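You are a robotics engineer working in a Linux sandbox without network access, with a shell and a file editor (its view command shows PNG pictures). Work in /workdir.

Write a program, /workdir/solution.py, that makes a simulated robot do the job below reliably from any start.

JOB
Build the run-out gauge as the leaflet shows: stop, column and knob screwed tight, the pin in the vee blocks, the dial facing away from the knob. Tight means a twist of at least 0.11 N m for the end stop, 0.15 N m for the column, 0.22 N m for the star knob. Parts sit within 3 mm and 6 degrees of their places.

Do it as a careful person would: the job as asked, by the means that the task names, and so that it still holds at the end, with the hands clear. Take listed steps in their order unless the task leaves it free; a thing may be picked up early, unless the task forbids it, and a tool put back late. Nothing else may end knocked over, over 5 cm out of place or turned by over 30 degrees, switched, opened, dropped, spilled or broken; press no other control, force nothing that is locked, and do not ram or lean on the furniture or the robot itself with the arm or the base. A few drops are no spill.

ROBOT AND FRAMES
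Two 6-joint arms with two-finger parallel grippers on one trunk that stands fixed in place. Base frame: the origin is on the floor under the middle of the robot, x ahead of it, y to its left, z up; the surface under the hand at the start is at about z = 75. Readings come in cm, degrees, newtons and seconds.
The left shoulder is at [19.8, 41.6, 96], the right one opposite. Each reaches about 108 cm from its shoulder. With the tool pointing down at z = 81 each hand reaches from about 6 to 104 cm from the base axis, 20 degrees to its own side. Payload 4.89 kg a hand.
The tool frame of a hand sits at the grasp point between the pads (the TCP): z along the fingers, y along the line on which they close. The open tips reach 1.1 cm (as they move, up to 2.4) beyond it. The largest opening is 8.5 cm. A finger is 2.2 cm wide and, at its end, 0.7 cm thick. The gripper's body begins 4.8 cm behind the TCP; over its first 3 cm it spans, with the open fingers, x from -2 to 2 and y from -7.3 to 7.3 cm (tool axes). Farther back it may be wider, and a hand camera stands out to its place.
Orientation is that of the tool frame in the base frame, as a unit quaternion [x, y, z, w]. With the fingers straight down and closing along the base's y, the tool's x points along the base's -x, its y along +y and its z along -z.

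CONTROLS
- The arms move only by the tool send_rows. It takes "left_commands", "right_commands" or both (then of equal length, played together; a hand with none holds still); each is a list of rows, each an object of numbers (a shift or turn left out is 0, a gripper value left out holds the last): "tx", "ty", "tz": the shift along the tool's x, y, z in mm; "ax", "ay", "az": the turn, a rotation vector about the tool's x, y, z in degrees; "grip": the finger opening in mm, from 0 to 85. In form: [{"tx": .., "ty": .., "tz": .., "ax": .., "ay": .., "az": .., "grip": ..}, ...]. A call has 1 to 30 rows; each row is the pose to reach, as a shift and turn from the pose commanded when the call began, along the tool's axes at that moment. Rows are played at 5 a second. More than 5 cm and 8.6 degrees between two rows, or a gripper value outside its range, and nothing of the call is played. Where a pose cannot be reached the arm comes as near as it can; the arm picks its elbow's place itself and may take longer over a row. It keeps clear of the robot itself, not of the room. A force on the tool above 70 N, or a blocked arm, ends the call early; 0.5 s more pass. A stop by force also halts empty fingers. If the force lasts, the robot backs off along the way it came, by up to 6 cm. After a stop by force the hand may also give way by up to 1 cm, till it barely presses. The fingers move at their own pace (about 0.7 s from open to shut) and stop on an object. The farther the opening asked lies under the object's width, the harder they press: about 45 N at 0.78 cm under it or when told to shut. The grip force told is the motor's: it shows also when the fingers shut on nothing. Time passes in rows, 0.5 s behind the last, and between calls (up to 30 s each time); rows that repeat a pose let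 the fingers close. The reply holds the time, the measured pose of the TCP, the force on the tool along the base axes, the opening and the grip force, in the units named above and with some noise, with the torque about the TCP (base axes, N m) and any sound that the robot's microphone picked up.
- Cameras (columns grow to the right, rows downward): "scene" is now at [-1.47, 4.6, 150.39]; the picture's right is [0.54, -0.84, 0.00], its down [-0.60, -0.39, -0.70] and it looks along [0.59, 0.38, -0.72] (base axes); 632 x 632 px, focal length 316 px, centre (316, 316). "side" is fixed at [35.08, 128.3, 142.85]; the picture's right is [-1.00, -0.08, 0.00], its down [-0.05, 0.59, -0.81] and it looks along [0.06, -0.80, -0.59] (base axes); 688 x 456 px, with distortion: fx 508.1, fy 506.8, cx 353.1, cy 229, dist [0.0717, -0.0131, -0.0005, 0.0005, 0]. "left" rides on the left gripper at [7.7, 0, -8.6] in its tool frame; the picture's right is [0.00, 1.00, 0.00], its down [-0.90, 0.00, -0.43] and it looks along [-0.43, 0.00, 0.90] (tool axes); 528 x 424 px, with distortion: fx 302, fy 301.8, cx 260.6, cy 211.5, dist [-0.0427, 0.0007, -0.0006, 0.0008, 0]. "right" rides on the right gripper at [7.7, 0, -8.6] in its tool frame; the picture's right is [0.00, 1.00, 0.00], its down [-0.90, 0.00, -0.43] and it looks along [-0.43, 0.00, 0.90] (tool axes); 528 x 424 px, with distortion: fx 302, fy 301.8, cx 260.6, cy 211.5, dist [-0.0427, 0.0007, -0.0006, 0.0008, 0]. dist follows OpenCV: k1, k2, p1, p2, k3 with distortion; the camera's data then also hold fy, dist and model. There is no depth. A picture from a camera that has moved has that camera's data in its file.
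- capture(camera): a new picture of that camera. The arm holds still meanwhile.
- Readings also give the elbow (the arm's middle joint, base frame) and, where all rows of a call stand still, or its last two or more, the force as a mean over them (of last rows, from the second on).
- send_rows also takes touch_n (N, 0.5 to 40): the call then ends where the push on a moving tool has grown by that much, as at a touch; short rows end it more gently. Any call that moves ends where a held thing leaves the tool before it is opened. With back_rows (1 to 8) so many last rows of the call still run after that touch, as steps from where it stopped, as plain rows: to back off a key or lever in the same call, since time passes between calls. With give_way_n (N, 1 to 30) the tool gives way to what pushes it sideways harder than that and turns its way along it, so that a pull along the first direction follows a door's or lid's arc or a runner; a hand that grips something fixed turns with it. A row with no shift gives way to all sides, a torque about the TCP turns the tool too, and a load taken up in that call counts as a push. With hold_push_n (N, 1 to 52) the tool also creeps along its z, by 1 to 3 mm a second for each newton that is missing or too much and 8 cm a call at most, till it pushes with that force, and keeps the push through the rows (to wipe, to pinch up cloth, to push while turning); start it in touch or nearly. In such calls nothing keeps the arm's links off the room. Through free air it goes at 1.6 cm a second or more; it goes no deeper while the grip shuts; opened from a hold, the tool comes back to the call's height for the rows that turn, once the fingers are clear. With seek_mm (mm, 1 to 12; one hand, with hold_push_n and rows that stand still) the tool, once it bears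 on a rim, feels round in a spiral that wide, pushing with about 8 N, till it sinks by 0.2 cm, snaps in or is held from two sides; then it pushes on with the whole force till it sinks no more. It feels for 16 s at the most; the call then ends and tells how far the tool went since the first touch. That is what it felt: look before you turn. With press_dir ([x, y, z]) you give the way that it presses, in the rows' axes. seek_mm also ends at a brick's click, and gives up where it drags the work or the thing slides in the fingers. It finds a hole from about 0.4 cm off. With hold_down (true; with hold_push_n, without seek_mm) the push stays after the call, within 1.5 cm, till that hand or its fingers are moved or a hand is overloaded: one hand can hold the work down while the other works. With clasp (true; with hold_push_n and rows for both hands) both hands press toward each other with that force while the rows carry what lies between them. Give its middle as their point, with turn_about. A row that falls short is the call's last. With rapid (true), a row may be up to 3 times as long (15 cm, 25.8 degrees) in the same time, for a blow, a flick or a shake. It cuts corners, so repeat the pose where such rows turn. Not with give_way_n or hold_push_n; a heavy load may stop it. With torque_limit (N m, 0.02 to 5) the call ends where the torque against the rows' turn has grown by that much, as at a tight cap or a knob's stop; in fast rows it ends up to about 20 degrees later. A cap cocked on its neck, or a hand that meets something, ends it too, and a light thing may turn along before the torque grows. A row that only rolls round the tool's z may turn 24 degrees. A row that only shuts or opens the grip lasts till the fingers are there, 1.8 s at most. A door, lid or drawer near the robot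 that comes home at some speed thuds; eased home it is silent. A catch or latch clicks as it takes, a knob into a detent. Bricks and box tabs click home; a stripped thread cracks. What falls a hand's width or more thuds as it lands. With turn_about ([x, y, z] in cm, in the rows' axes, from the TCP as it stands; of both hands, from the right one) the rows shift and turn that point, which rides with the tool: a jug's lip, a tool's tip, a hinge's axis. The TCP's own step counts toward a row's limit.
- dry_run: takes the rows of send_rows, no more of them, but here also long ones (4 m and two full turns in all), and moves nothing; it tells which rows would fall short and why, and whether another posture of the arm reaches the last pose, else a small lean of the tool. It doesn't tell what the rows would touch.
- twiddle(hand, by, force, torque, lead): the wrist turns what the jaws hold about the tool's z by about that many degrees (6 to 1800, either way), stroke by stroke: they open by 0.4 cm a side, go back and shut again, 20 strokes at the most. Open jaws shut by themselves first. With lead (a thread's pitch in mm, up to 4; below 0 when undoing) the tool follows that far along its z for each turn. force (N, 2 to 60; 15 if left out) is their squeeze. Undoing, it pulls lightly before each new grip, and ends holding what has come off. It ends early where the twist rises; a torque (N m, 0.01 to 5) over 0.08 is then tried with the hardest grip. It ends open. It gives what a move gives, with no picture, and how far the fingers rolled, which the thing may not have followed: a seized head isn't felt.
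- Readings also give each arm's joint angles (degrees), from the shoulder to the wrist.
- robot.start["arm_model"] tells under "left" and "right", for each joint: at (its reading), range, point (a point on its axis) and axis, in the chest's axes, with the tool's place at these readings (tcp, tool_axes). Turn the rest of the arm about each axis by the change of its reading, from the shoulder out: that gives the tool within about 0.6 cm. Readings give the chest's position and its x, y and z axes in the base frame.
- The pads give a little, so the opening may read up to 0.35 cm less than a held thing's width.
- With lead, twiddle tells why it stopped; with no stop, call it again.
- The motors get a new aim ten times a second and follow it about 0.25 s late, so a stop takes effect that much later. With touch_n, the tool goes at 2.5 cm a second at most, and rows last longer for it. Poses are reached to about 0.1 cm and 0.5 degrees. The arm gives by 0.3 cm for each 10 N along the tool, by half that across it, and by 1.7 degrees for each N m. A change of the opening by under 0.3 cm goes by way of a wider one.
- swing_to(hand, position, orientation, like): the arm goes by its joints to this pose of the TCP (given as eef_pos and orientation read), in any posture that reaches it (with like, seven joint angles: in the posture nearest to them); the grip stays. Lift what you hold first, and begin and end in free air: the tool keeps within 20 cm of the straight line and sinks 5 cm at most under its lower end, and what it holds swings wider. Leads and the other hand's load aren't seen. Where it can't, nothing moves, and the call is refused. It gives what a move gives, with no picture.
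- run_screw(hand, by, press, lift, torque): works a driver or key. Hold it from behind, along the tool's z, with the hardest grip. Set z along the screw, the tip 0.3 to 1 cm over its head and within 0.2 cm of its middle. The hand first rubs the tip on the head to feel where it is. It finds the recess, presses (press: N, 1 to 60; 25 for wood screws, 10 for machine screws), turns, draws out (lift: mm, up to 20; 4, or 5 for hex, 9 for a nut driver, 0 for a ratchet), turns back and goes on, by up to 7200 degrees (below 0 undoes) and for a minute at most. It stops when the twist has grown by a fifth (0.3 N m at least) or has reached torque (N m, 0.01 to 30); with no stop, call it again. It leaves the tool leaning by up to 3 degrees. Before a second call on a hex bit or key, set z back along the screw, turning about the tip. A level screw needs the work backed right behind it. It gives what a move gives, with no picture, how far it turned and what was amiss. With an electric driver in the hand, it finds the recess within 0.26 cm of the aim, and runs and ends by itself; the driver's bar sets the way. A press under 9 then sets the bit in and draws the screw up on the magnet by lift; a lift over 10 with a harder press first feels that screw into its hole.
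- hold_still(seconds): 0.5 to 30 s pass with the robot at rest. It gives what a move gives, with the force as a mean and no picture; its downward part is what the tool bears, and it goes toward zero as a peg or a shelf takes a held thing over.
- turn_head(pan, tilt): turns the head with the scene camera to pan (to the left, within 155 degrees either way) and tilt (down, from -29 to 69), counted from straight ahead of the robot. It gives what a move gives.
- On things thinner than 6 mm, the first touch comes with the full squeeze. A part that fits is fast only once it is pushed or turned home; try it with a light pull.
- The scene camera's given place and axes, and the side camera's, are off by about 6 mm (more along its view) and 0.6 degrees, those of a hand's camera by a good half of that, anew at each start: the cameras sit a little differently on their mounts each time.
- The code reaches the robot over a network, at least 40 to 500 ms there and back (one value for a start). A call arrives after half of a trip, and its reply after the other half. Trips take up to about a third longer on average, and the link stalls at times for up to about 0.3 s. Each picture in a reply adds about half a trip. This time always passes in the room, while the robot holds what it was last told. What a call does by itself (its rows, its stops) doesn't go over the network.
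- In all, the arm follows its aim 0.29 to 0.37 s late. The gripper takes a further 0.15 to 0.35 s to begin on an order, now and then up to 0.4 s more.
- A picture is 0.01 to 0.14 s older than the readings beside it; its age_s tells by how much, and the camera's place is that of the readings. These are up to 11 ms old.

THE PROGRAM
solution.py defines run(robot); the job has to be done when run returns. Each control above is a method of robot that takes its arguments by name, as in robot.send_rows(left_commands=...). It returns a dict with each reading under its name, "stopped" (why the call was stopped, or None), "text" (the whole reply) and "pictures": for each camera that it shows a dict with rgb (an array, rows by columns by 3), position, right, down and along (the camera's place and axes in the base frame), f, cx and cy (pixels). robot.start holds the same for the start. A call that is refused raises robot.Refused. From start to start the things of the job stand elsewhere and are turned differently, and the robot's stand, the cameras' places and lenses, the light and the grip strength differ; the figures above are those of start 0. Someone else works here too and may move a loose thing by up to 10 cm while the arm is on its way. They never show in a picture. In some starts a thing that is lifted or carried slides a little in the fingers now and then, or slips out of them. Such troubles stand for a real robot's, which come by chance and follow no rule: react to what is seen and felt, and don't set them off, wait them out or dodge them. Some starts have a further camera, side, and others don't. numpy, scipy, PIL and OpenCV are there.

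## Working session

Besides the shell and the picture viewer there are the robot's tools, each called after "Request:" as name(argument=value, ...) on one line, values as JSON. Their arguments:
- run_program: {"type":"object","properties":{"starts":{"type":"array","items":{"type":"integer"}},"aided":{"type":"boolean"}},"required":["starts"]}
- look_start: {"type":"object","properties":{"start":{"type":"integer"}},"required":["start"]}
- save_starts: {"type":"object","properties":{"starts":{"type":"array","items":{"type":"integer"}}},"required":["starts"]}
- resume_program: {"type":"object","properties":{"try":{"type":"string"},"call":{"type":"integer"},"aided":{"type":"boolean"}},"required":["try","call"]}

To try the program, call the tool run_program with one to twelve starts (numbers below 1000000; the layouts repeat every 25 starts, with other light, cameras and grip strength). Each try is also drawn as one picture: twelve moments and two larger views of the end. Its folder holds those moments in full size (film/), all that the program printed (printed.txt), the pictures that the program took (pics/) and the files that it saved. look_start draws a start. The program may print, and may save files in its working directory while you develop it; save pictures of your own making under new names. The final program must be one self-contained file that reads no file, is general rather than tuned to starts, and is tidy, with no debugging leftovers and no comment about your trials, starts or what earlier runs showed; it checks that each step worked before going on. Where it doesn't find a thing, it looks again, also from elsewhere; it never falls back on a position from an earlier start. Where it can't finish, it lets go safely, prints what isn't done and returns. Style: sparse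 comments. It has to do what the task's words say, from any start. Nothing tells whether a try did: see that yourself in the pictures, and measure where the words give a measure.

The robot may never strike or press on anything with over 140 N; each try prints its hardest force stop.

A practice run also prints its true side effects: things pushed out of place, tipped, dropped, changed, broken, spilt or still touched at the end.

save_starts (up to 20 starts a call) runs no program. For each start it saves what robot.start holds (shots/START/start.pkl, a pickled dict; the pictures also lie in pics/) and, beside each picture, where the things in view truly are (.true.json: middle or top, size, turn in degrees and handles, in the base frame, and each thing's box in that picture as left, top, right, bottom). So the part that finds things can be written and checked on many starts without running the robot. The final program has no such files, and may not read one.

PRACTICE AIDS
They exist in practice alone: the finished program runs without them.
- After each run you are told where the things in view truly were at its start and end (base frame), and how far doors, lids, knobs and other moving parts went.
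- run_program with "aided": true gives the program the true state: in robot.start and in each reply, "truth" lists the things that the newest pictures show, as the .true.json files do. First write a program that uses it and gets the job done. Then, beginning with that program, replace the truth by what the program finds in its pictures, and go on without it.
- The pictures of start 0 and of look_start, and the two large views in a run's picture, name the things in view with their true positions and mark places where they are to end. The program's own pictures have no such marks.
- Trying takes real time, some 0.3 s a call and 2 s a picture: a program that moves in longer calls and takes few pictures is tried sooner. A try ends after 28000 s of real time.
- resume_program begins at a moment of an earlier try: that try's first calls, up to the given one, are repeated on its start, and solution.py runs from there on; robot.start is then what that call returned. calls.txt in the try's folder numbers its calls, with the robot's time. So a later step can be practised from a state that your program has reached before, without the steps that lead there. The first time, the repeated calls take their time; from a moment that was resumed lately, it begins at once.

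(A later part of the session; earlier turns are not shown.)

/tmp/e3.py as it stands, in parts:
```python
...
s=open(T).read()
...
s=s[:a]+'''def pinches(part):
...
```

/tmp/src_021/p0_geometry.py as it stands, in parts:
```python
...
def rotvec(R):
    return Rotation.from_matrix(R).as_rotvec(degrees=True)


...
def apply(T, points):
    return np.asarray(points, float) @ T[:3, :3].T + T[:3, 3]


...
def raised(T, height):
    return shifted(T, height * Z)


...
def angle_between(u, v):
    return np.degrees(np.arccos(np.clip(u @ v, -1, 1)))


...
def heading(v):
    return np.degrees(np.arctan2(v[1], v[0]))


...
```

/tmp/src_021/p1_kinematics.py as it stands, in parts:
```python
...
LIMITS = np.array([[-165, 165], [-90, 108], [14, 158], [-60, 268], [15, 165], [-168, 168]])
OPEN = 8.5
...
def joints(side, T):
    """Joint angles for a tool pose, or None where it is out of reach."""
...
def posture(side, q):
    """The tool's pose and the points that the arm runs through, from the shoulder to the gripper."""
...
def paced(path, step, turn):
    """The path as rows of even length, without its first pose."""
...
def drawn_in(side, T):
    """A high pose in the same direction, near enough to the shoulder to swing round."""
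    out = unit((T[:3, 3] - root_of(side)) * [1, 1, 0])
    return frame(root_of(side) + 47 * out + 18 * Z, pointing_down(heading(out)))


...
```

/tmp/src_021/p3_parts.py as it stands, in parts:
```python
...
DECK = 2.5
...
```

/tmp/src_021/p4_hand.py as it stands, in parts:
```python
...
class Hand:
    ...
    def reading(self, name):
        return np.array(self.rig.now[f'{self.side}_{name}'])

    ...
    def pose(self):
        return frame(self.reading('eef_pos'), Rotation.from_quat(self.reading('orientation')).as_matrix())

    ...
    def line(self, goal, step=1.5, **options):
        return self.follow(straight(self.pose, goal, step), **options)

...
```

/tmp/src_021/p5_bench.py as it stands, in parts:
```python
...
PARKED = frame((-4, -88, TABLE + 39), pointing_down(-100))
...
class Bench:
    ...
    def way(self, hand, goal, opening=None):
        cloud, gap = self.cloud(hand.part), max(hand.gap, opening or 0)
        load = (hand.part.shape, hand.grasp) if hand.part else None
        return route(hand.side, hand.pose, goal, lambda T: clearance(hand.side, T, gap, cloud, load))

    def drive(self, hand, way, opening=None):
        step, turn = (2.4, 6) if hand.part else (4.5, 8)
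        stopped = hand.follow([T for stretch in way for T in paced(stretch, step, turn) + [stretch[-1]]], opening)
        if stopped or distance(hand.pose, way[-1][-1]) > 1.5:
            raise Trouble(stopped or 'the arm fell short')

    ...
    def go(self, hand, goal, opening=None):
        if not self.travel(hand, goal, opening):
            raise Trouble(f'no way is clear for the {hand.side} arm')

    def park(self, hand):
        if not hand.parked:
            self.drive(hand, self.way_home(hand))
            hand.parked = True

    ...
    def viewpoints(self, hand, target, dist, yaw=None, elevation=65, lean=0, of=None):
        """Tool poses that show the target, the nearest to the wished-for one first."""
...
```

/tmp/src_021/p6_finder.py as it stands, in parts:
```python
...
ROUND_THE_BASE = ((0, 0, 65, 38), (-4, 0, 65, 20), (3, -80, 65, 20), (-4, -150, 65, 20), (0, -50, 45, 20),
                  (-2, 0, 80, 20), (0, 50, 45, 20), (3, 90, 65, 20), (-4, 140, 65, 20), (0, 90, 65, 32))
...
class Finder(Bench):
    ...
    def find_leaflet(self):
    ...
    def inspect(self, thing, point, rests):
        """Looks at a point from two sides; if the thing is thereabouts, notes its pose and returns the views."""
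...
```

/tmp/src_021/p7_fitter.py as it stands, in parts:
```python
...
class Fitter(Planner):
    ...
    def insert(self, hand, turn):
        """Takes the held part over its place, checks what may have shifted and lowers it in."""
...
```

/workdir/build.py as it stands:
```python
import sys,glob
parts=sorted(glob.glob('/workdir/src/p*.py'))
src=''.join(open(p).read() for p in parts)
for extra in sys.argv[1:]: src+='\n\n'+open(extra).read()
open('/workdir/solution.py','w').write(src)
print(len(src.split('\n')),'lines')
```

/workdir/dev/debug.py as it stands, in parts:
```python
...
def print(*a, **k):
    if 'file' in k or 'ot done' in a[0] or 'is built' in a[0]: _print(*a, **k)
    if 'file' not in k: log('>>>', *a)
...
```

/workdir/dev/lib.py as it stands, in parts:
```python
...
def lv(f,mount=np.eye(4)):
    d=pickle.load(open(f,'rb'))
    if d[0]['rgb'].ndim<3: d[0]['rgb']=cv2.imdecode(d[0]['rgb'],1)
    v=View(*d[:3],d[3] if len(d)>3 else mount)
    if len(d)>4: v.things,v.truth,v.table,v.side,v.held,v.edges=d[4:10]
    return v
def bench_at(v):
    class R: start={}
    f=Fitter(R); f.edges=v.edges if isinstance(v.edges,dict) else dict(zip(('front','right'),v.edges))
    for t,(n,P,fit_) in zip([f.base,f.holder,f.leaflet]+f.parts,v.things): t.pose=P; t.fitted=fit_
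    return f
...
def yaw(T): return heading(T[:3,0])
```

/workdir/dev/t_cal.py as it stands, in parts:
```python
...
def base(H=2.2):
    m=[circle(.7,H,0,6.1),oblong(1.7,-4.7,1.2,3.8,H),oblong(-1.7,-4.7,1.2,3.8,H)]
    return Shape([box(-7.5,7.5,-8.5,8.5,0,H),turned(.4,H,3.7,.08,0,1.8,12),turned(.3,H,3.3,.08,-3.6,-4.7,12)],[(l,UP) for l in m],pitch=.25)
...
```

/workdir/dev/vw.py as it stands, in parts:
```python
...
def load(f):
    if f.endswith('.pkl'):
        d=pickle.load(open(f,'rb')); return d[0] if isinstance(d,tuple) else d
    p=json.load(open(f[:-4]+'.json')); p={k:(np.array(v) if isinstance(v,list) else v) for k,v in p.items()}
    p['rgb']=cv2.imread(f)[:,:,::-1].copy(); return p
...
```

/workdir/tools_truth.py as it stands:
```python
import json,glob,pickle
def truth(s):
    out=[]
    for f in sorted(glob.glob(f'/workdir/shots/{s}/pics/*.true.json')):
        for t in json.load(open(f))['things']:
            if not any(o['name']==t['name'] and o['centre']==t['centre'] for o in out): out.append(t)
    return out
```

View /workdir/pics/show.png

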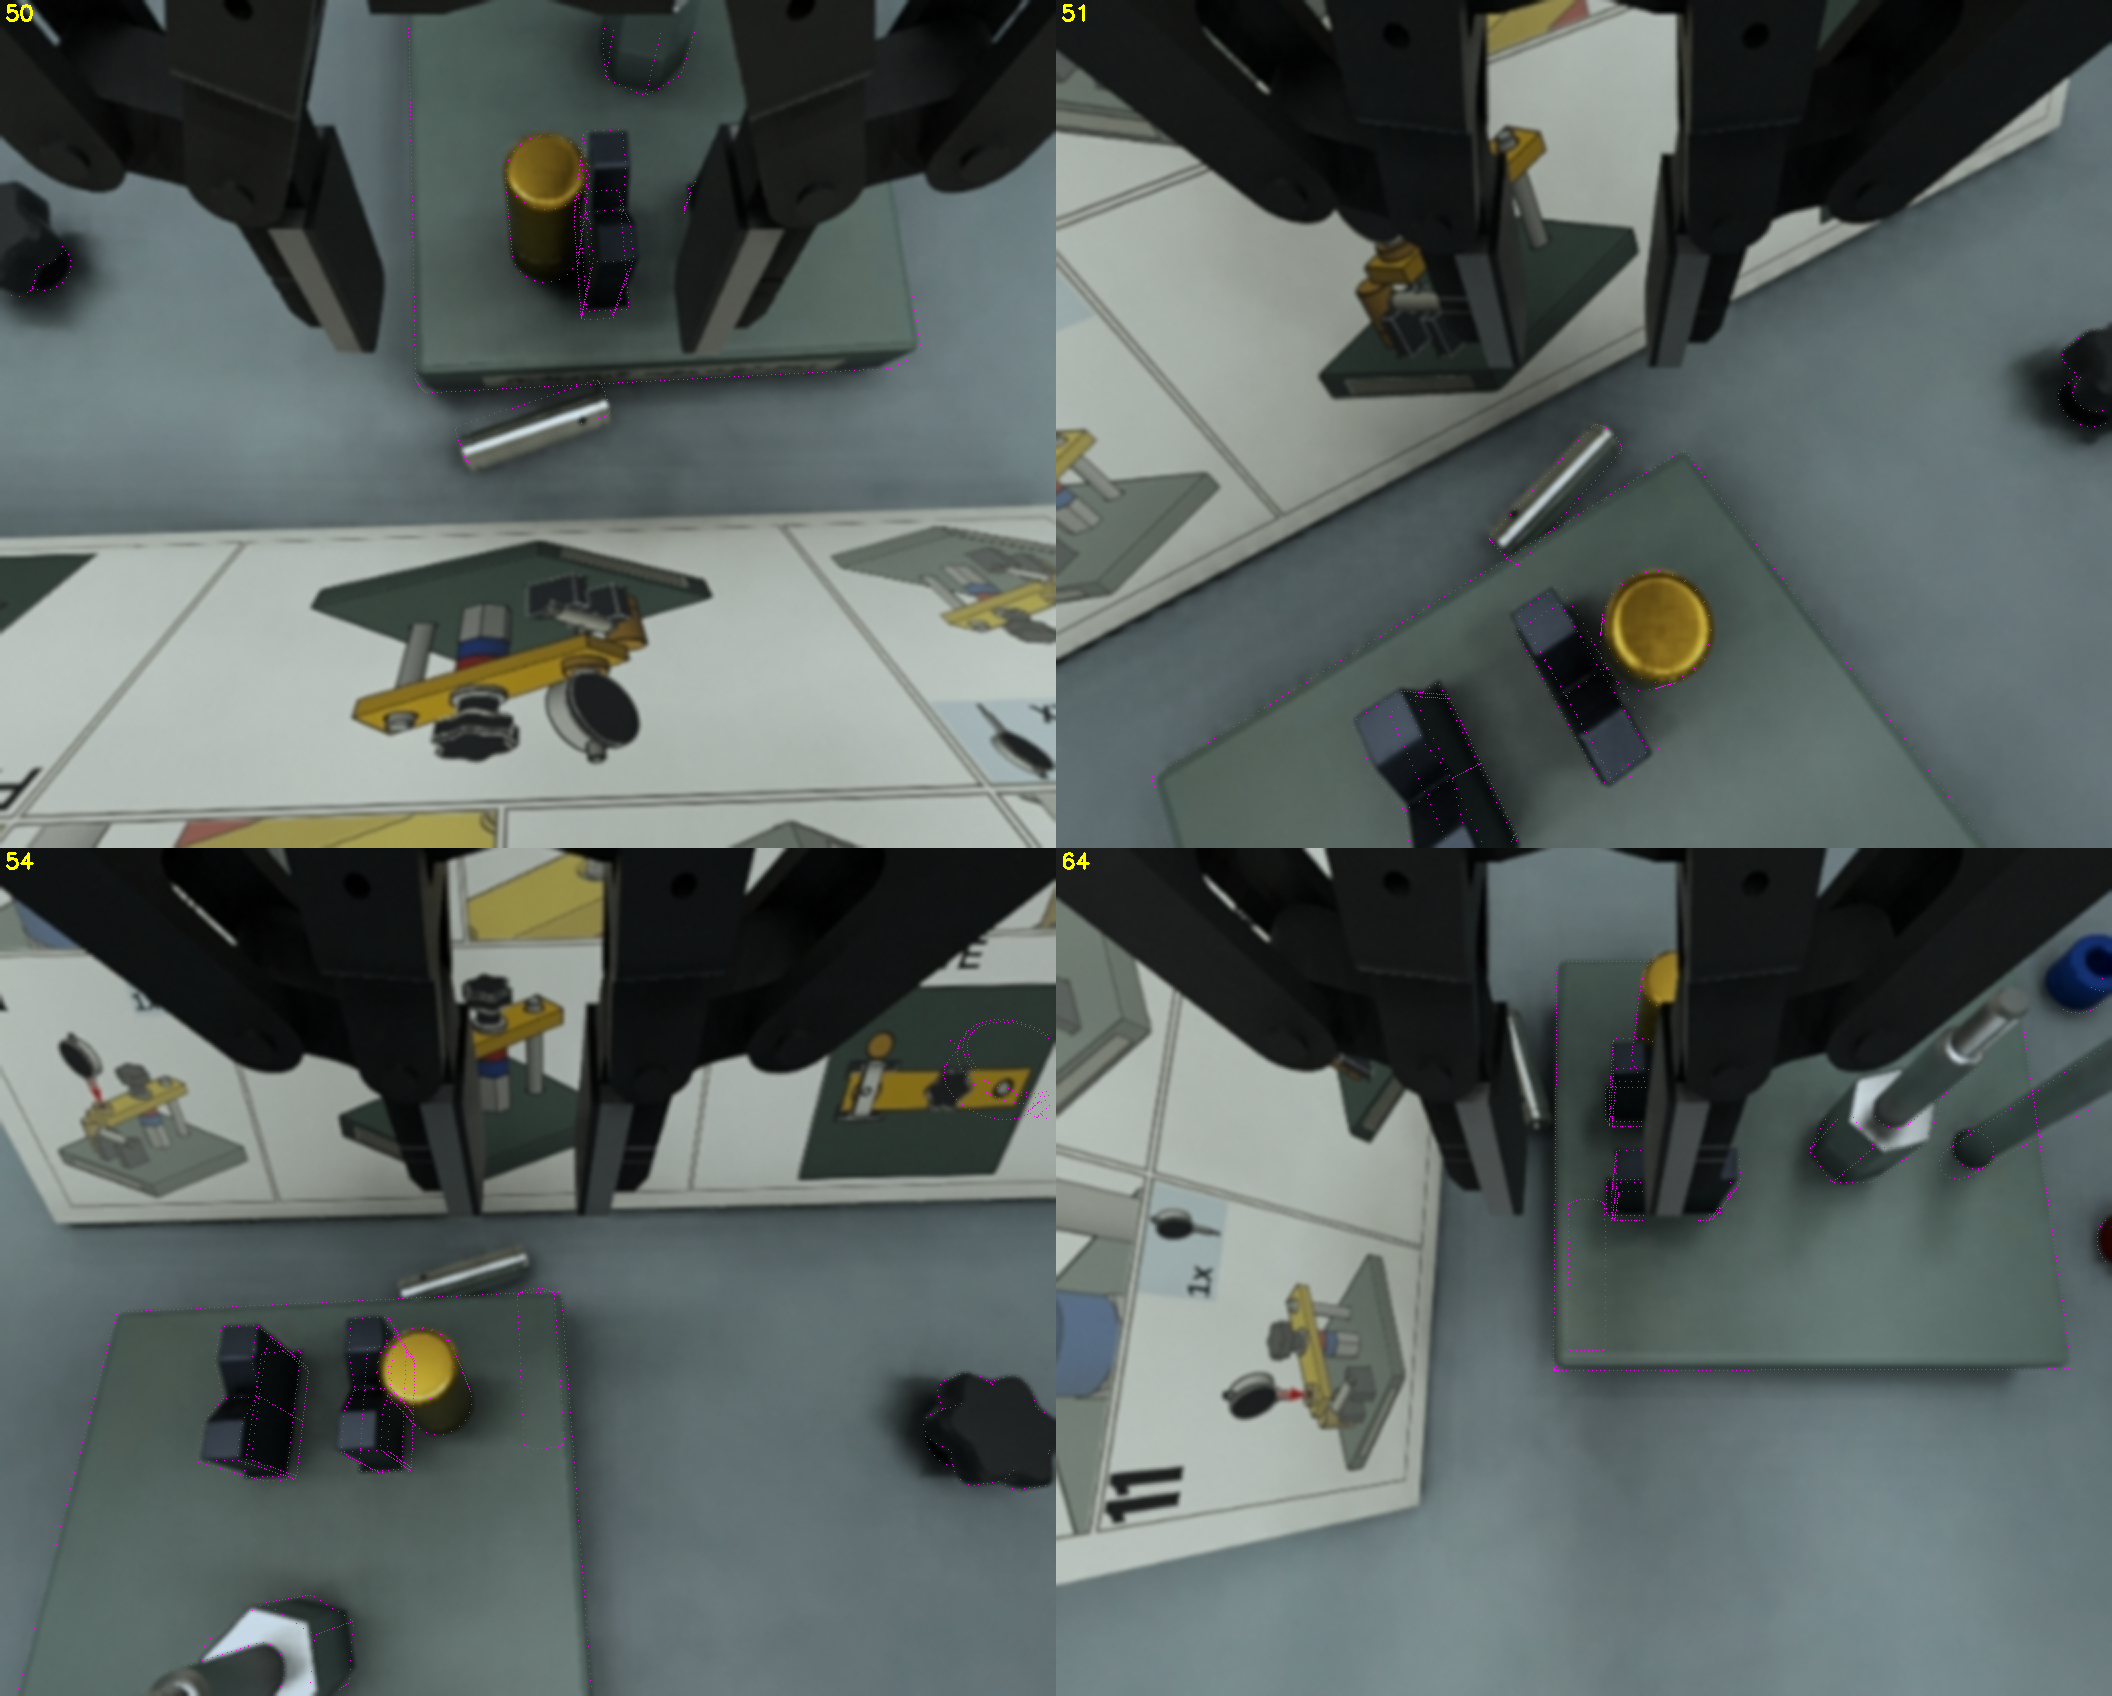

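```bash
cd /workdir && grep -n -B8 -A12 -m1 "fell short" runs/021_start4/log.txt | cut -c1-200; grep -n "short" runs/021_start4/calls.txt | head -5 | cut -c1-400; sed -n 60,189p src/p1*.py
```

```text
356- 444   1248   view 78 left (34.87 46.61 93.60 y-140.3 t179.6)
357- 444   1248   confirm stem bush [78] score 0.69 (34.93 46.63 82.98 y39.7 t0.0) -> (34.93 46.63 82.98 y42.4 t0.0) TRUE c[35.0, 46.7, 84.0] z[83.0, 85.0] y-39 t0 d[-0.07 -0.07 -0.02]
358- 444   1248 >>> The stem bush is in place.
359- 444   1248 ==== PART dial indicator (28.09 17.71 75.00 y122.5 t0.0) seat (35.73 46.56 87.38 y-95.3 t90.0) cpu 196
360- 444   1248   plan right grip 0 tilt 30 (27.83 17.54 77.59 y32.5 t150.0) seat (35.55 47.14 87.38 y-50.3 t90.0)
361- 449   1269   view 79 right (35.37 34.39 101.51 y-110.9 t170.5)
362- 452   1272   view 80 right (33.86 41.77 90.47 y-110.9 t170.5)
363- 455   1276   view 81 right (37.53 44.33 90.76 y-161.0 t170.6)
364: 456   1278 >>> With the dial indicator: the arm fell short.
365- 459   1284   view 82 right (28.69 16.59 87.59 y-70.2 t177.5)
366- 462   1289   view 83 right (26.81 16.89 87.84 y-150.5 t177.3)
367- 462   1289   sweep dial indicator [82, 83] ['0.39 (28.06 17.94 75.00 y115.7 t0.0)', '0.33 (28.21 17.73 76.60 y-60.6 t180.0)', '0.28 (28.06 17.95 75.00 y-71.6 t0.0)']
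368- 462   1289   inspect dial indicator [28.09 17.71 75.  ] True (28.06 17.94 75.00 y115.7 t0.0)
369- 462   1289   plan right grip 0 tilt 30 (27.78 17.80 77.59 y25.7 t150.0) seat (35.55 47.14 87.38 y-50.3 t90.0)
370- 465   1309   view 84 right (35.05 34.78 101.38 y-110.8 t170.8)
371- 468   1312   view 85 right (33.90 41.52 90.75 y-110.8 t170.3)
372- 471   1316   view 86 right (37.58 44.33 90.66 y-160.7 t170.6)
373- 472   1318 >>> With the dial indicator: the arm fell short.
374- 475   1324   view 87 right (28.72 16.87 87.69 y-70.2 t177.6)
375- 478   1329   view 88 right (26.75 17.30 87.75 y-149.8 t177.3)
376- 478   1329   sweep dial indicator [87, 88] ['0.41 (28.09 17.92 75.00 y116.0 t0.0)', '0.36 (28.12 17.84 76.60 y-62.8 t180.0)', '0.28 (28.08 17.94 75.00 y-70.8 t0.0)']
    t = (-np.sin(dip) * u - np.cos(dip) * Z) * np.sin(swing) + v * np.cos(swing)
    x = -w * np.cos(roll) - np.cross(t, w) * np.sin(roll)
    links = ROOT + np.cumsum([OFFSET * v, UPPER * (np.sin(lift) * u + np.cos(lift) * Z), -OFFSET * v,
                              FORE * (np.sin(lift + elbow) * u + np.cos(lift + elbow) * Z),
                              OFFSET * v, WRIST * w, (HAND - 14) * t], axis=0)
    T = frame(links[-1] + 14 * t, np.c_[x, np.cross(t, x), t])
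    return MIRROR[side] @ T @ MIRROR[side], apply(MIRROR[side], links)


def tip_reach(gap):
    """How far the fingertips stand beyond the TCP at this opening."""
    return 2.42 - 5.715 * (1 - np.sqrt(1 - ((gap - 1.15) / 11.43) ** 2))


def finger_pieces(gap):
    e, g, pieces = tip_reach(gap), gap / 2, []
    for s in (1, -1):
        pieces.append(np.r_[box(-1.1, 1.1, s * g, s * (g + .7), e - 3.8, e),
                            box(-.9, .9, s * g, s * (g + 1.35), e - 3.8, e - .6)])
        pieces.append(np.r_[box(-1.4, 1.4, s * g, s * (g + 1.4), e - 3.8, e - 3.7),
                            box(-1.7, 1.7, s * (g - .1), s * (g + 3.3), e - 5, e - 4.3),
                            box(-2, 2, s * .6, s * (6.4 + .23 * g), -9.5, -6.9 - .3 * g)])
    return pieces


@lru_cache(None)
def gripper_at(gap):
    body = [box(-2, 2, -3, 3, -9, -4.8), cylinder(4.3, -16, -8, n=8),
            box(2, 10.4, -1.8, 1.8, -12.4, -8), box(-6, -2, -2.1, 2.1, -12.8, -8.2)]
    return Solid(finger_pieces(gap) + body)


def gripper(gap):
    return gripper_at(round(float(gap), 1))


TRUNK = Solid([box(-11, 17.5, -55.5, 55.5, 76, 80.3), cylinder(5, 80, 156, x=-7, n=8)]
              + [cylinder(8, 80, 104, x=6, y=y, n=12) for y in (42, -42)]).surface(2.0)


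def segment_gap(points, a, b):
    share = np.clip((points - a) @ (b - a) / ((b - a) @ (b - a)), 0, 1)
    return np.sqrt(((points - a - np.outer(share, b - a)) ** 2).sum(1).min())


def clearance(side, T, gap, cloud, load=None):
    """Room round the arm and its load at a tool pose; -9 where that pose cannot be taken."""
    q = joints(side, T)
    if not in_range(q):
        return -9.0
    hand, links, to_tool = gripper(gap), posture(side, q)[1], inv(T)
    if hand.lowest(T) < TABLE + .05 or links[:, 2].min() < TABLE + 8:
        return -9.0
    room = hand.gap_to(apply(to_tool, np.r_[cloud, TRUNK]))
    upper_arm = links[0] + np.outer(np.linspace(-.1, .8, 12), links[1] - links[0])
    room = min(room, hand.gap_to(apply(to_tool, upper_arm), 12) - 6.5)
    tall = cloud[cloud[:, 2] > links[2:, 2].min() - 11]
    if len(tall):
        room = min(room, min(segment_gap(tall, a, b) for a, b in zip(links[2:], links[3:])) - 7)
    if load:
        shape, grasp = load
        room = min(room, shape.gap_to(apply(inv(T @ grasp), cloud)), shape.lowest(T @ grasp) - TABLE)
    return room


def straight(a, b, step, turn=8.0):
    n = int(max(1, np.ceil(distance(a, b) / step), np.ceil(turn_between(a, b) / turn)))
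    return [blend(a, b, k / n) for k in range(1, n + 1)]


def paced(path, step, turn):
    """The path as rows of even length, without its first pose."""
    effort = np.cumsum([0] + [max(distance(a, b) / step, turn_between(a, b) / turn, 1e-6)
                              for a, b in zip(path, path[1:])])
    marks = np.linspace(0, effort[-1], int(np.ceil(effort[-1])) + 1)[1:]
    places = np.interp(marks, effort, np.arange(len(path))).clip(0, len(path) - 1.000001)
    return [blend(path[int(p)], path[int(p) + 1], p % 1) for p in places]


def leg(side, start, goal, room, margin):
    """Stretches from start to goal that keep as low as the things below allow, or None."""
    qa, qb = joints(side, start), joints(side, goal)
    if qa is None or not in_range(qb):
        return None
    n = int(max(2, (abs(qb - qa) / [1.4, 1.4, 2.5, 4, 4, 7]).max()))
    path = [posture(side, q)[0] for q in np.linspace(qa, qb, n + 1)]
    run = np.cumsum([0] + [distance(a, b) + turn_between(a, b) / 8 for a, b in zip(path, path[1:])])
    ends = room(start), room(goal)
    needs = np.minimum(margin, np.minimum(max(ends[0], 0) + run / 2, ends[1] + (run[-1] - run) / 2)) - .05
    heights = np.linspace(start[2, 3], goal[2, 3], n + 1)
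    for k in range(1, n):
        while room(raised(path[k], heights[k] - path[k][2, 3])) < needs[k]:
            heights[k] += 1.5
            if heights[k] > TABLE + 48:
                return None
    heights = (heights[None] - abs(run[None] - run[:, None]) * .8).max(1)
    path = [raised(T, z - T[2, 3]) for T, z in zip(path, heights)]
    up, down = [start] + straight(start, path[0], 1.5), [path[-1]] + straight(path[-1], goal, 1.5)
    checks = [(T, needs[0]) for T in up[2:]] + list(zip(path[1:], needs[1:])) + [(T, needs[-1]) for T in down]
    if any(room(T) < need - .4 for T, need in checks):
        return None
    return [part for part in (up, path, down) if part is path or distance(part[0], part[-1]) > .05]


def drawn_in(side, T):
    """A high pose in the same direction, near enough to the shoulder to swing round."""
    out = unit((T[:3, 3] - root_of(side)) * [1, 1, 0])
    return frame(root_of(side) + 47 * out + 18 * Z, pointing_down(heading(out)))


def route(side, start, goal, room, margin=2.0):
    """Stretches that lead from start to goal, if need be backing out and swinging round nearer the shoulder."""
    def way_out(T, length):
        way = [T] + straight(T, backed(T, length), 1.5)
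        return way if length == 0 or all(room(P) > min(room(T), 1.2) - .4 for P in way[1:]) else None

    for detour, back_start, back_goal in product((False, True), (0, 7, 15), (0, 7, 15)):
        out, into = way_out(start, back_start), way_out(goal, back_goal)
        if out is None or into is None:
            continue
        stops = [out[-1]] + ([drawn_in(side, start), drawn_in(side, goal)] if detour else []) + [into[-1]]
        way = [out] if back_start else []
        for a, b in zip(stops, stops[1:]):
            stretches = leg(side, a, b, room, margin)
            if stretches is None:
                break
            way += stretches
        else:
            return way + ([into[::-1]] if back_goal else [])
    return None
```

```bash
cd /workdir && sed -n 1,58p src/p1*.py; sed -n 455,459p runs/021_start4/calls.txt | cut -c1-300; cat dev/ed.py; grep -c "fell short" runs/0*/log.txt | grep -v ":0"
```

```text
# ---------------------------------------------------------------- the robot's body

SIDES = ('left', 'right')
MIRROR = {'left': np.diag([1.0, -1.0, 1.0, 1.0]), 'right': np.eye(4)}
ROOT = np.array([6.0, -42.0, 96.0])
UPPER, FORE, OFFSET, WRIST, HAND = 42.5, 39.2, 13.4, 10.0, 24.2
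LIMITS = np.array([[-165, 165], [-90, 108], [14, 158], [-60, 268], [15, 165], [-168, 168]])
OPEN = 8.5
LENS = np.array([7.7, 0.0, -8.6])
LENS_PITCH = 25.5


def root_of(side):
    return apply(MIRROR[side], ROOT)


def joints(side, T):
    """Joint angles for a tool pose, or None where it is out of reach."""
    T = MIRROR[side] @ T @ MIRROR[side]
    x, t = T[:3, 0], T[:3, 2]
    wrist = T[:3, 3] - HAND * t - ROOT
    radius = np.hypot(*wrist[:2])
    if radius <= OFFSET + 1:
        return None
    pan = np.arctan2(wrist[1], wrist[0]) - np.arcsin(OFFSET / radius)
    u, v = np.array([np.cos(pan), np.sin(pan), 0]), np.array([-np.sin(pan), np.cos(pan), 0])
    w = unit(t @ u * Z - t[2] * u)
    out, up = (wrist - WRIST * w) @ u, (wrist - WRIST * w)[2]
    c = (out * out + up * up - UPPER ** 2 - FORE ** 2) / (2 * UPPER * FORE)
    if abs(c) > 1:
        return None
    elbow = np.arccos(c)
    lift = np.arctan2(out, up) - np.arctan2(FORE * np.sin(elbow), UPPER + FORE * c)
    q = np.degrees([pan, lift, elbow, lift + elbow - np.arctan2(-w[2], w @ u), np.arccos(np.clip(t @ v, -1, 1)),
                    np.arctan2(T[:3, 1] @ w, -x @ w)])
    return q


def in_range(q):
    return q is not None and bool(((q > LIMITS[:, 0]) & (q < LIMITS[:, 1])).all())


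def strain(side, T):
    """How awkward a pose is for an arm; infinite where it is out of reach."""
    q = joints(side, T)
    if not in_range(q):
        return np.inf
    slack = np.minimum(q - LIMITS[:, 0], LIMITS[:, 1] - q)
    return 3 * (ramp(slack, 22, 0) ** 2).sum() + abs(q[5]) / 150 + (angle_between(T[:3, 2], -Z) / 25) ** 2


def posture(side, q):
    """The tool's pose and the points that the arm runs through, from the shoulder to the gripper."""
    pan, lift, elbow, bend, swing, roll = np.radians(q)
    u, v = np.array([np.cos(pan), np.sin(pan), 0]), np.array([-np.sin(pan), np.cos(pan), 0])
    dip = lift + elbow - bend
455 1276.3 s capture
456 1278.0 s send_rows
457 1283.0 s send_rows
458 1284.1 s hold_still
459 1284.2 s capture
def sub(path, old, new):
    s=open(path).read(); assert s.count(old)==1,(path,old,s.count(old)); open(path,'w').write(s.replace(old,new))
def between(path,a,b,new):
    s=open(path).read(); i=s.index(a); j=s.index(b,i) if b else len(s); open(path,'w').write(s[:i]+new+s[j:])
G,K,V,P,H,B,F,T=['/workdir/src/'+n+'.py' for n in 'p0_geometry p1_kinematics p2_vision p3_parts p4_hand p5_bench p6_finder p7_fitter'.split()]
runs/021_start4/log.txt:10
```

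```bash
cd /workdir && cat dev/lib.py | head -60; cat > /tmp/t4.py <<'E'
import sys; sys.path.insert(0,'dev')
from lib import *
import inspect
print(inspect.signature(bench_at))
E
python3 /tmp/t4.py
```

```text
import glob,pickle,time,sys,json
sys.path[:0]=['/workdir','/workdir/dev']
for _p in sorted(glob.glob('/workdir/src/p*.py')): exec(compile(open(_p).read(),_p,'exec'))
from tools_truth import truth
from vw import sheet
np.set_printoptions(suppress=True,precision=2,linewidth=160)
def lv(f,mount=np.eye(4)):
    d=pickle.load(open(f,'rb'))
    if d[0]['rgb'].ndim<3: d[0]['rgb']=cv2.imdecode(d[0]['rgb'],1)
    v=View(*d[:3],d[3] if len(d)>3 else mount)
    if len(d)>4: v.things,v.truth,v.table,v.side,v.held,v.edges=d[4:10]
    return v
def bench_at(v):
    class R: start={}
    f=Fitter(R); f.edges=v.edges if isinstance(v.edges,dict) else dict(zip(('front','right'),v.edges))
    for t,(n,P,fit_) in zip([f.base,f.holder,f.leaflet]+f.parts,v.things): t.pose=P; t.fitted=fit_
    return f
def overlay(v,items,scale=2,crop=None,flip=True):
    im=cv2.resize(v.rgb.astype(np.uint8),None,fx=scale,fy=scale,interpolation=cv2.INTER_CUBIC); D=v.depths([]); A=[]
    for shape,T in items:
        i,uv,n=v.outline(shape,T,D); A.append(uv)
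        for p in (uv+.5)*scale-.5: cv2.circle(im,(int(round(p[0])),int(round(p[1]))),1 if scale>3 else 0,(255,0,255),-1)
    if crop and len(np.vstack(A)):
        A=np.vstack(A); lo=np.maximum((A.min(0)-crop)*scale,0).astype(int); hi=((A.max(0)+crop)*scale).astype(int); im=im[lo[1]:hi[1],lo[0]:hi[0]]
    return np.ascontiguousarray(im[::-1,::-1]) if flip and v.tool is not None else im
def tpose(t):
    T=slide(*t['centre'][:2],t['yaw'],t['foot_top_z'][0])
    if t['name']=='dial indicator': T=T@frame([0,1.65,0])
    if t['name']=='setting pin': T=T@frame([0,0,.6],rot(X,90))
    return T
def yaw(T): return heading(T[:3,0])
(v)
```

```bash
cd /workdir && cat > /tmp/t4.py <<'E'
import sys; sys.path.insert(0,'dev')
from lib import *
v=lv('runs/021_start4/v081.pkl'); f=bench_at(v)
h=f.hands[1]
f.rig.now={'right_eef_pos':v.tool[:3,3],'right_orientation':Rotation.from_matrix(v.tool[:3,:3]).as_quat(),'right_finger_gap':8.5}
Bp=f.base.pose
y,turn,el,dist=ROUND_THE_BASE[3]
print('from',joints('right',h.pose))
for _,T in zip(range(3),f.viewpoints(h,apply(Bp,[0,y,DECK]),dist,yaw=heading(Bp[:3,3]-h.root)+turn,elevation=el,of=f.base)):
    print(T[:3,3],yaw(T),angle_between(T[:3,2],Z),joints('right',T))
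    w=f.way(h,T,OPEN)
    print([len(s) for s in w], [ (s[-1][:3,3]) for s in w])
    rows=[T for stretch in w for T in paced(stretch,4.5,8)+[stretch[-1]]]
    print(len(rows),[joints('right',P).round(0) for P in rows][:12])
E
python3 /tmp/t4.py; ls runs/021_start4 | grep -v pkl; grep -n "short" runs/021_start4/printed.txt | head -3
```

```text
from [63.22 67.48 20.83 95.25 96.29 43.78]
[35.72 47.22 91.77] 84.15775419494547 169.50000000000003 [ 62.38  69.43  16.27  95.47  86.12 158.55]
[17] [array([35.72, 47.22, 91.77])]
16 [array([63., 68., 20., 95., 96., 51.]), array([63., 68., 20., 95., 95., 59.]), array([63., 68., 20., 95., 94., 67.]), array([63., 68., 19., 95., 94., 74.]), array([63., 68., 19., 95., 93., 82.]), array([63., 68., 19., 95., 92., 90.]), array([63., 68., 18., 95., 92., 97.]), array([ 63.,  69.,  18.,  95.,  91., 105.]), array([ 63.,  69.,  18.,  95.,  90., 113.]), array([ 63.,  69.,  18.,  95.,  90., 120.]), array([ 63.,  69.,  17.,  95.,  89., 128.]), array([ 63.,  69.,  17.,  95.,  88., 136.])]
[35.99 44.76 91.63] 99.15775419494545 159.5 [ 59.08  56.33  45.46 117.76  76.97 141.76]
[14] [array([35.99, 44.76, 91.63])]
14 [array([63., 67., 23., 97., 95., 51.]), array([63., 66., 24., 98., 93., 59.]), array([ 62.,  65.,  26., 100.,  92.,  66.]), array([ 62.,  64.,  28., 102.,  90.,  74.]), array([ 62.,  63.,  30., 103.,  89.,  81.]), array([ 61.,  62.,  32., 105.,  87.,  89.]), array([ 61.,  61.,  34., 107.,  86.,  96.]), array([ 61.,  61.,  36., 109.,  84., 104.]), array([ 60.,  60.,  38., 110.,  83., 111.]), array([ 60.,  59.,  40., 112.,  81., 119.]), array([ 60.,  58.,  41., 114.,  80., 126.]), array([ 59.,  57.,  43., 116.,  78., 134.])]
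[35.46 44.75 91.63] 84.15775419494547 159.5 [ 60.69  54.9   48.95 122.78  81.98 157.87]
[17] [array([35.46, 44.75, 91.63])]
16 [array([63., 67., 23., 97., 95., 51.]), array([63., 66., 24., 99., 94., 59.]), array([ 63.,  65.,  26., 100.,  93.,  66.]), array([ 63.,  64.,  28., 102.,  93.,  74.]), array([ 62.,  63.,  30., 104.,  92.,  81.]), array([ 62.,  62.,  32., 106.,  91.,  89.]), array([ 62.,  62.,  34., 108.,  90.,  97.]), array([ 62.,  61.,  36., 110.,  89., 104.]), array([ 62.,  60.,  37., 111.,  88., 112.]), array([ 62.,  59.,  39., 113.,  87., 120.]), array([ 61.,  58.,  41., 115.,  86., 127.]), array([ 61.,  57.,  43., 117.,  85., 135.])]
calls.txt
film
film.png
log.txt
pics
printed.txt
solution.py
```

```bash
cd /workdir && cat > /tmp/t5.py <<'E'
import sys; sys.path.insert(0,'dev')
from lib import *
import glob
E=[]
for f in glob.glob('runs/02*/v*.pkl')+glob.glob('runs/019*/v*.pkl')+glob.glob('runs/018*/v*.pkl'):
    d=pickle.load(open(f,'rb'))
    if len(d)<9 or d[1] is None: continue
    q=joints(d[7],d[1])
    E.append((np.r_[q] if q is not None else np.full(6,np.nan),f,d[7]))
Q=np.array([e[0] for e in E]); print(len(Q), np.isnan(Q[:,0]).sum())
for j in range(6): print(j,np.sort(Q[~np.isnan(Q[:,j]),j])[[0,1,2,5,10,-10,-5,-3,-2,-1]], LIMITS[j])
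for k in np.argsort(Q[:,2])[:14]: print(E[k])
E
python3 /tmp/t5.py
```

```text
1601 0
0 [-83.14 -80.84 -74.06 -71.86 -67.13  63.13  63.25  63.27  63.38  63.4 ] [-165  165]
1 [-56.95 -52.66 -52.62 -42.56 -39.1   72.88  74.75  75.24  75.44  79.21] [-90 108]
2 [ 14.83  14.85  14.92  15.07  16.81 150.27 153.75 154.09 156.03 157.95] [ 14 158]
3 [ 50.87  56.09  61.85  67.91  74.83 178.92 199.99 212.44 214.21 228.37] [-60 268]
4 [ 30.5   33.44  33.71  46.07  50.84 132.03 138.88 143.49 148.59 149.27] [ 15 165]
5 [-166.28 -165.06 -165.02 -161.13 -159.82  145.22  153.67  164.67  164.92  167.22] [-168  168]
(array([11.56, 73.51, 14.83, 98.35, 97.31, 34.96]), 'runs/018_start21/v002.pkl', 'left')
(array([26.95, 70.38, 14.85, 95.42, 97.37, 35.29]), 'runs/021_start6/v028.pkl', 'right')
(array([ 17.41,  69.84,  14.92,  92.3 ,  79.8 , -52.33]), 'runs/021_start6/v027.pkl', 'right')
(array([ 10.58,  79.21,  14.93, 115.13,  48.52, -60.38]), 'runs/021_start19/v086.pkl', 'left')
(array([ 30.24,  72.31,  14.97,  86.9 ,  80.3 , -92.6 ]), 'runs/020_start24/v030.pkl', 'left')
(array([-16.65,  75.44,  15.07, 116.07,  69.79, -35.93]), 'runs/020_start14/v012.pkl', 'left')
(array([-13.46,  75.24,  15.38, 116.41,  69.79, -35.76]), 'runs/021_start6/v008.pkl', 'left')
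(array([ 45.5 ,  71.69,  15.58,  95.43,  72.47, -64.9 ]), 'runs/019_start8/v007.pkl', 'right')
(array([ 60.57,  72.42,  15.86, 101.55, 104.82,  47.19]), 'runs/019_start8/v005.pkl', 'right')
(array([21.02, 66.57, 16.73, 88.67, 89.3 , -8.88]), 'runs/020_start14/v015.pkl', 'left')
(array([41.57, 65.05, 16.81, 87.08, 98.36, 58.39]), 'runs/020_start24/v037.pkl', 'left')
(array([41.53, 71.92, 16.97, 89.1 , 90.1 , 10.1 ]), 'runs/021_start6/v087.pkl', 'left')
(array([37.33, 71.79, 17.66, 96.05, 96.59, 44.2 ]), 'runs/020_start24/v034.pkl', 'left')
(array([ 48.41,  64.8 ,  17.86,  89.75,  83.8 , -42.67]), 'runs/019_start8/v010.pkl', 'right')
```

```bash
cd /workdir && cat > /tmp/exp4.py <<'E'
def run(robot):
    f = Fitter(robot)
    for hand in f.hands:
        hand.line(raised(hand.pose, PARKED[2, 3] - hand.pose[2, 3]), 4)
        f.drive(hand, f.way(hand, drawn_in(hand.side, hand.pose)) or [[hand.pose] * 2])
        f.park(hand)
    f.find_leaflet()
    h = f.hands[1]
    A = posture('right', [63.22, 67.48, 20.83, 95.25, 96.29, 43.78])[0]
    Bq = posture('right', [62.38, 69.43, 16.27, 95.47, 86.12, 158.55])[0]
    f.go(h, A, OPEN)
    print('at', h.pose[:3, 3], h.reading('joint angles'))
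    rows = []
    w = f.way(h, Bq, OPEN)
    for T in [T for s in w for T in paced(s, 4.5, 8) + [s[-1]]]:
        step = inv(h.pose) @ T
        rows.append(dict(zip(('tx', 'ty', 'tz', 'ax', 'ay', 'az'), np.r_[step[:3, 3] * 10, rotvec(step[:3, :3])].tolist())))
    print(robot.dry_run(right_commands=rows)['text'][:900])
    r = robot.send_rows(right_commands=rows)
    print(r['stopped'], r['text'][:1200])
E
python3 build.py /tmp/exp4.py
```

```text
2012 lines
```

Request:
run_program(starts=[4], aided=true)

```text
start 4: the program ran to its end; ended at 38 s after 12 calls; force stops 0; side effects: none; picture: runs/022_start4/film.png
truly, at the start (base frame, cm): gauge base middle [39.7, 46.4, 76.8], turned -95.0 degrees; vee block middle [35.7, 78.7, 77.1], turned 9.0 degrees; vee block middle [23.5, 75.8, 77.1], turned 0.0 degrees; setting pin middle [45.3, 75.2, 75.6], turned -16.0 degrees; guide rod middle [45.2, 25.5, 79.6], turned -85.0 degrees; thick spacer middle [28.6, 26.5, 75.7], turned 72.0 degrees; thin spacer middle [60.9, 24.8, 75.5], turned -33.0 degrees; gauge arm middle [59.3, 75.8, 75.6], turned -119.0 degrees; washer middle [45.6, 20.7, 80.4], turned -85.0 degrees; stem bush middle [55.5, 27.9, 76.0], turned -77.0 degrees; dial indicator middle [29.7, 18.5, 75.8], turned 118.0 degrees; end stop middle [26.3, 57.1, 77.1], turned 155.0 degrees; column middle [47.8, 64.1, 79.1], turned 12.0 degrees; star knob middle [26.0, 47.4, 76.3], turned 17.0 degrees; parts holder middle [45.6, 20.1, 77.6], turned -85.0 degrees; outer plate middle [51.0, 107.4, 77.0], turned 0.0 degrees
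truly, at the end (base frame, cm): gauge base middle [39.7, 46.4, 76.8], turned -95.0 degrees; vee block middle [35.7, 78.7, 77.1], turned 9.0 degrees; vee block middle [23.5, 75.8, 77.1], turned 0.0 degrees; setting pin middle [45.3, 75.2, 75.6], turned -16.0 degrees; guide rod middle [45.2, 25.5, 79.6], turned -85.0 degrees; thick spacer middle [28.6, 26.5, 75.7], turned 72.0 degrees; thin spacer middle [60.9, 24.8, 75.5], turned -33.0 degrees; gauge arm middle [59.3, 75.8, 75.6], turned -119.0 degrees; washer middle [45.6, 20.7, 80.4], turned -85.0 degrees; stem bush middle [55.5, 27.9, 76.0], turned -77.0 degrees; dial indicator middle [29.7, 18.5, 75.8], turned 118.0 degrees; end stop middle [26.3, 57.1, 77.1], turned 155.0 degrees; column middle [47.8, 64.1, 79.1], turned 12.0 degrees; star knob middle [26.0, 47.4, 76.3], turned 17.0 degrees; parts holder middle [45.6, 20.1, 77.6], turned -85.0 degrees; leaflet middle [74.3, 45.0, 88.3], turned -88.0 degrees
at [37.85 44.27 91.06] [63.1 67.9  0.  19.6 94.4 96.6 44. ]
right hand would fall short: row 3, 4, 5, 6, 7, 8, 9, 10, 11, 12, 13, 14, 15, 16 (row 3: the arm would meet the other arm; short by 0.2 cm and 6.0 degrees; another posture of the arm reaches the last pose)
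None t: 37.9
left_eef_pos: [-3.98, 88.03, 113.91]
left_orientation: [0.768, -0.64, -0.001, -0.002]
left_ft_force: [-0.9, 0.4, 0.2]
left_moment: [-0.01, 0.02, 0.02]
left_finger_gap: 8.54
left_gripper_force: 0.1
left_joint angles: [-118.8, -5.6, 0.0, 95.8, 90.4, 89.8, -18.5]
left_elbow: [8.78, 38.72, 138.36]
right_eef_pos: [37.47, 44.77, 91.03]
right_orientation: [-0.018, 0.997, 0.035, 0.068]
right_ft_force: [-0.3, 0.6, 0.1]
right_moment: [0.03, 0.01, 0.03]
right_finger_gap: 8.54
right_gripper_force: 0.0
right_joint angles: [63.0, 68.3, 0.0, 18.8, 94.3, 95.0, 60.6]
right_elbow: [23.29, -6.52, 111.83]
right hand out of reach, approached as far as the arm can: row 3 (row 3: the arm would meet the other arm; short by 0.2 cm and 6.0 degrees)
right joints allow a turn about the tool's z of: [0.0, -230.0]
chest position: [-0.01, 0.01, 95.99]
chest axes: [[1.0, 0.0, 0.0], [0.0, 1.0, 0.0], [0.0, 0.0, 1.0]]
head pan, tilt: [34.8, 46.7]
```

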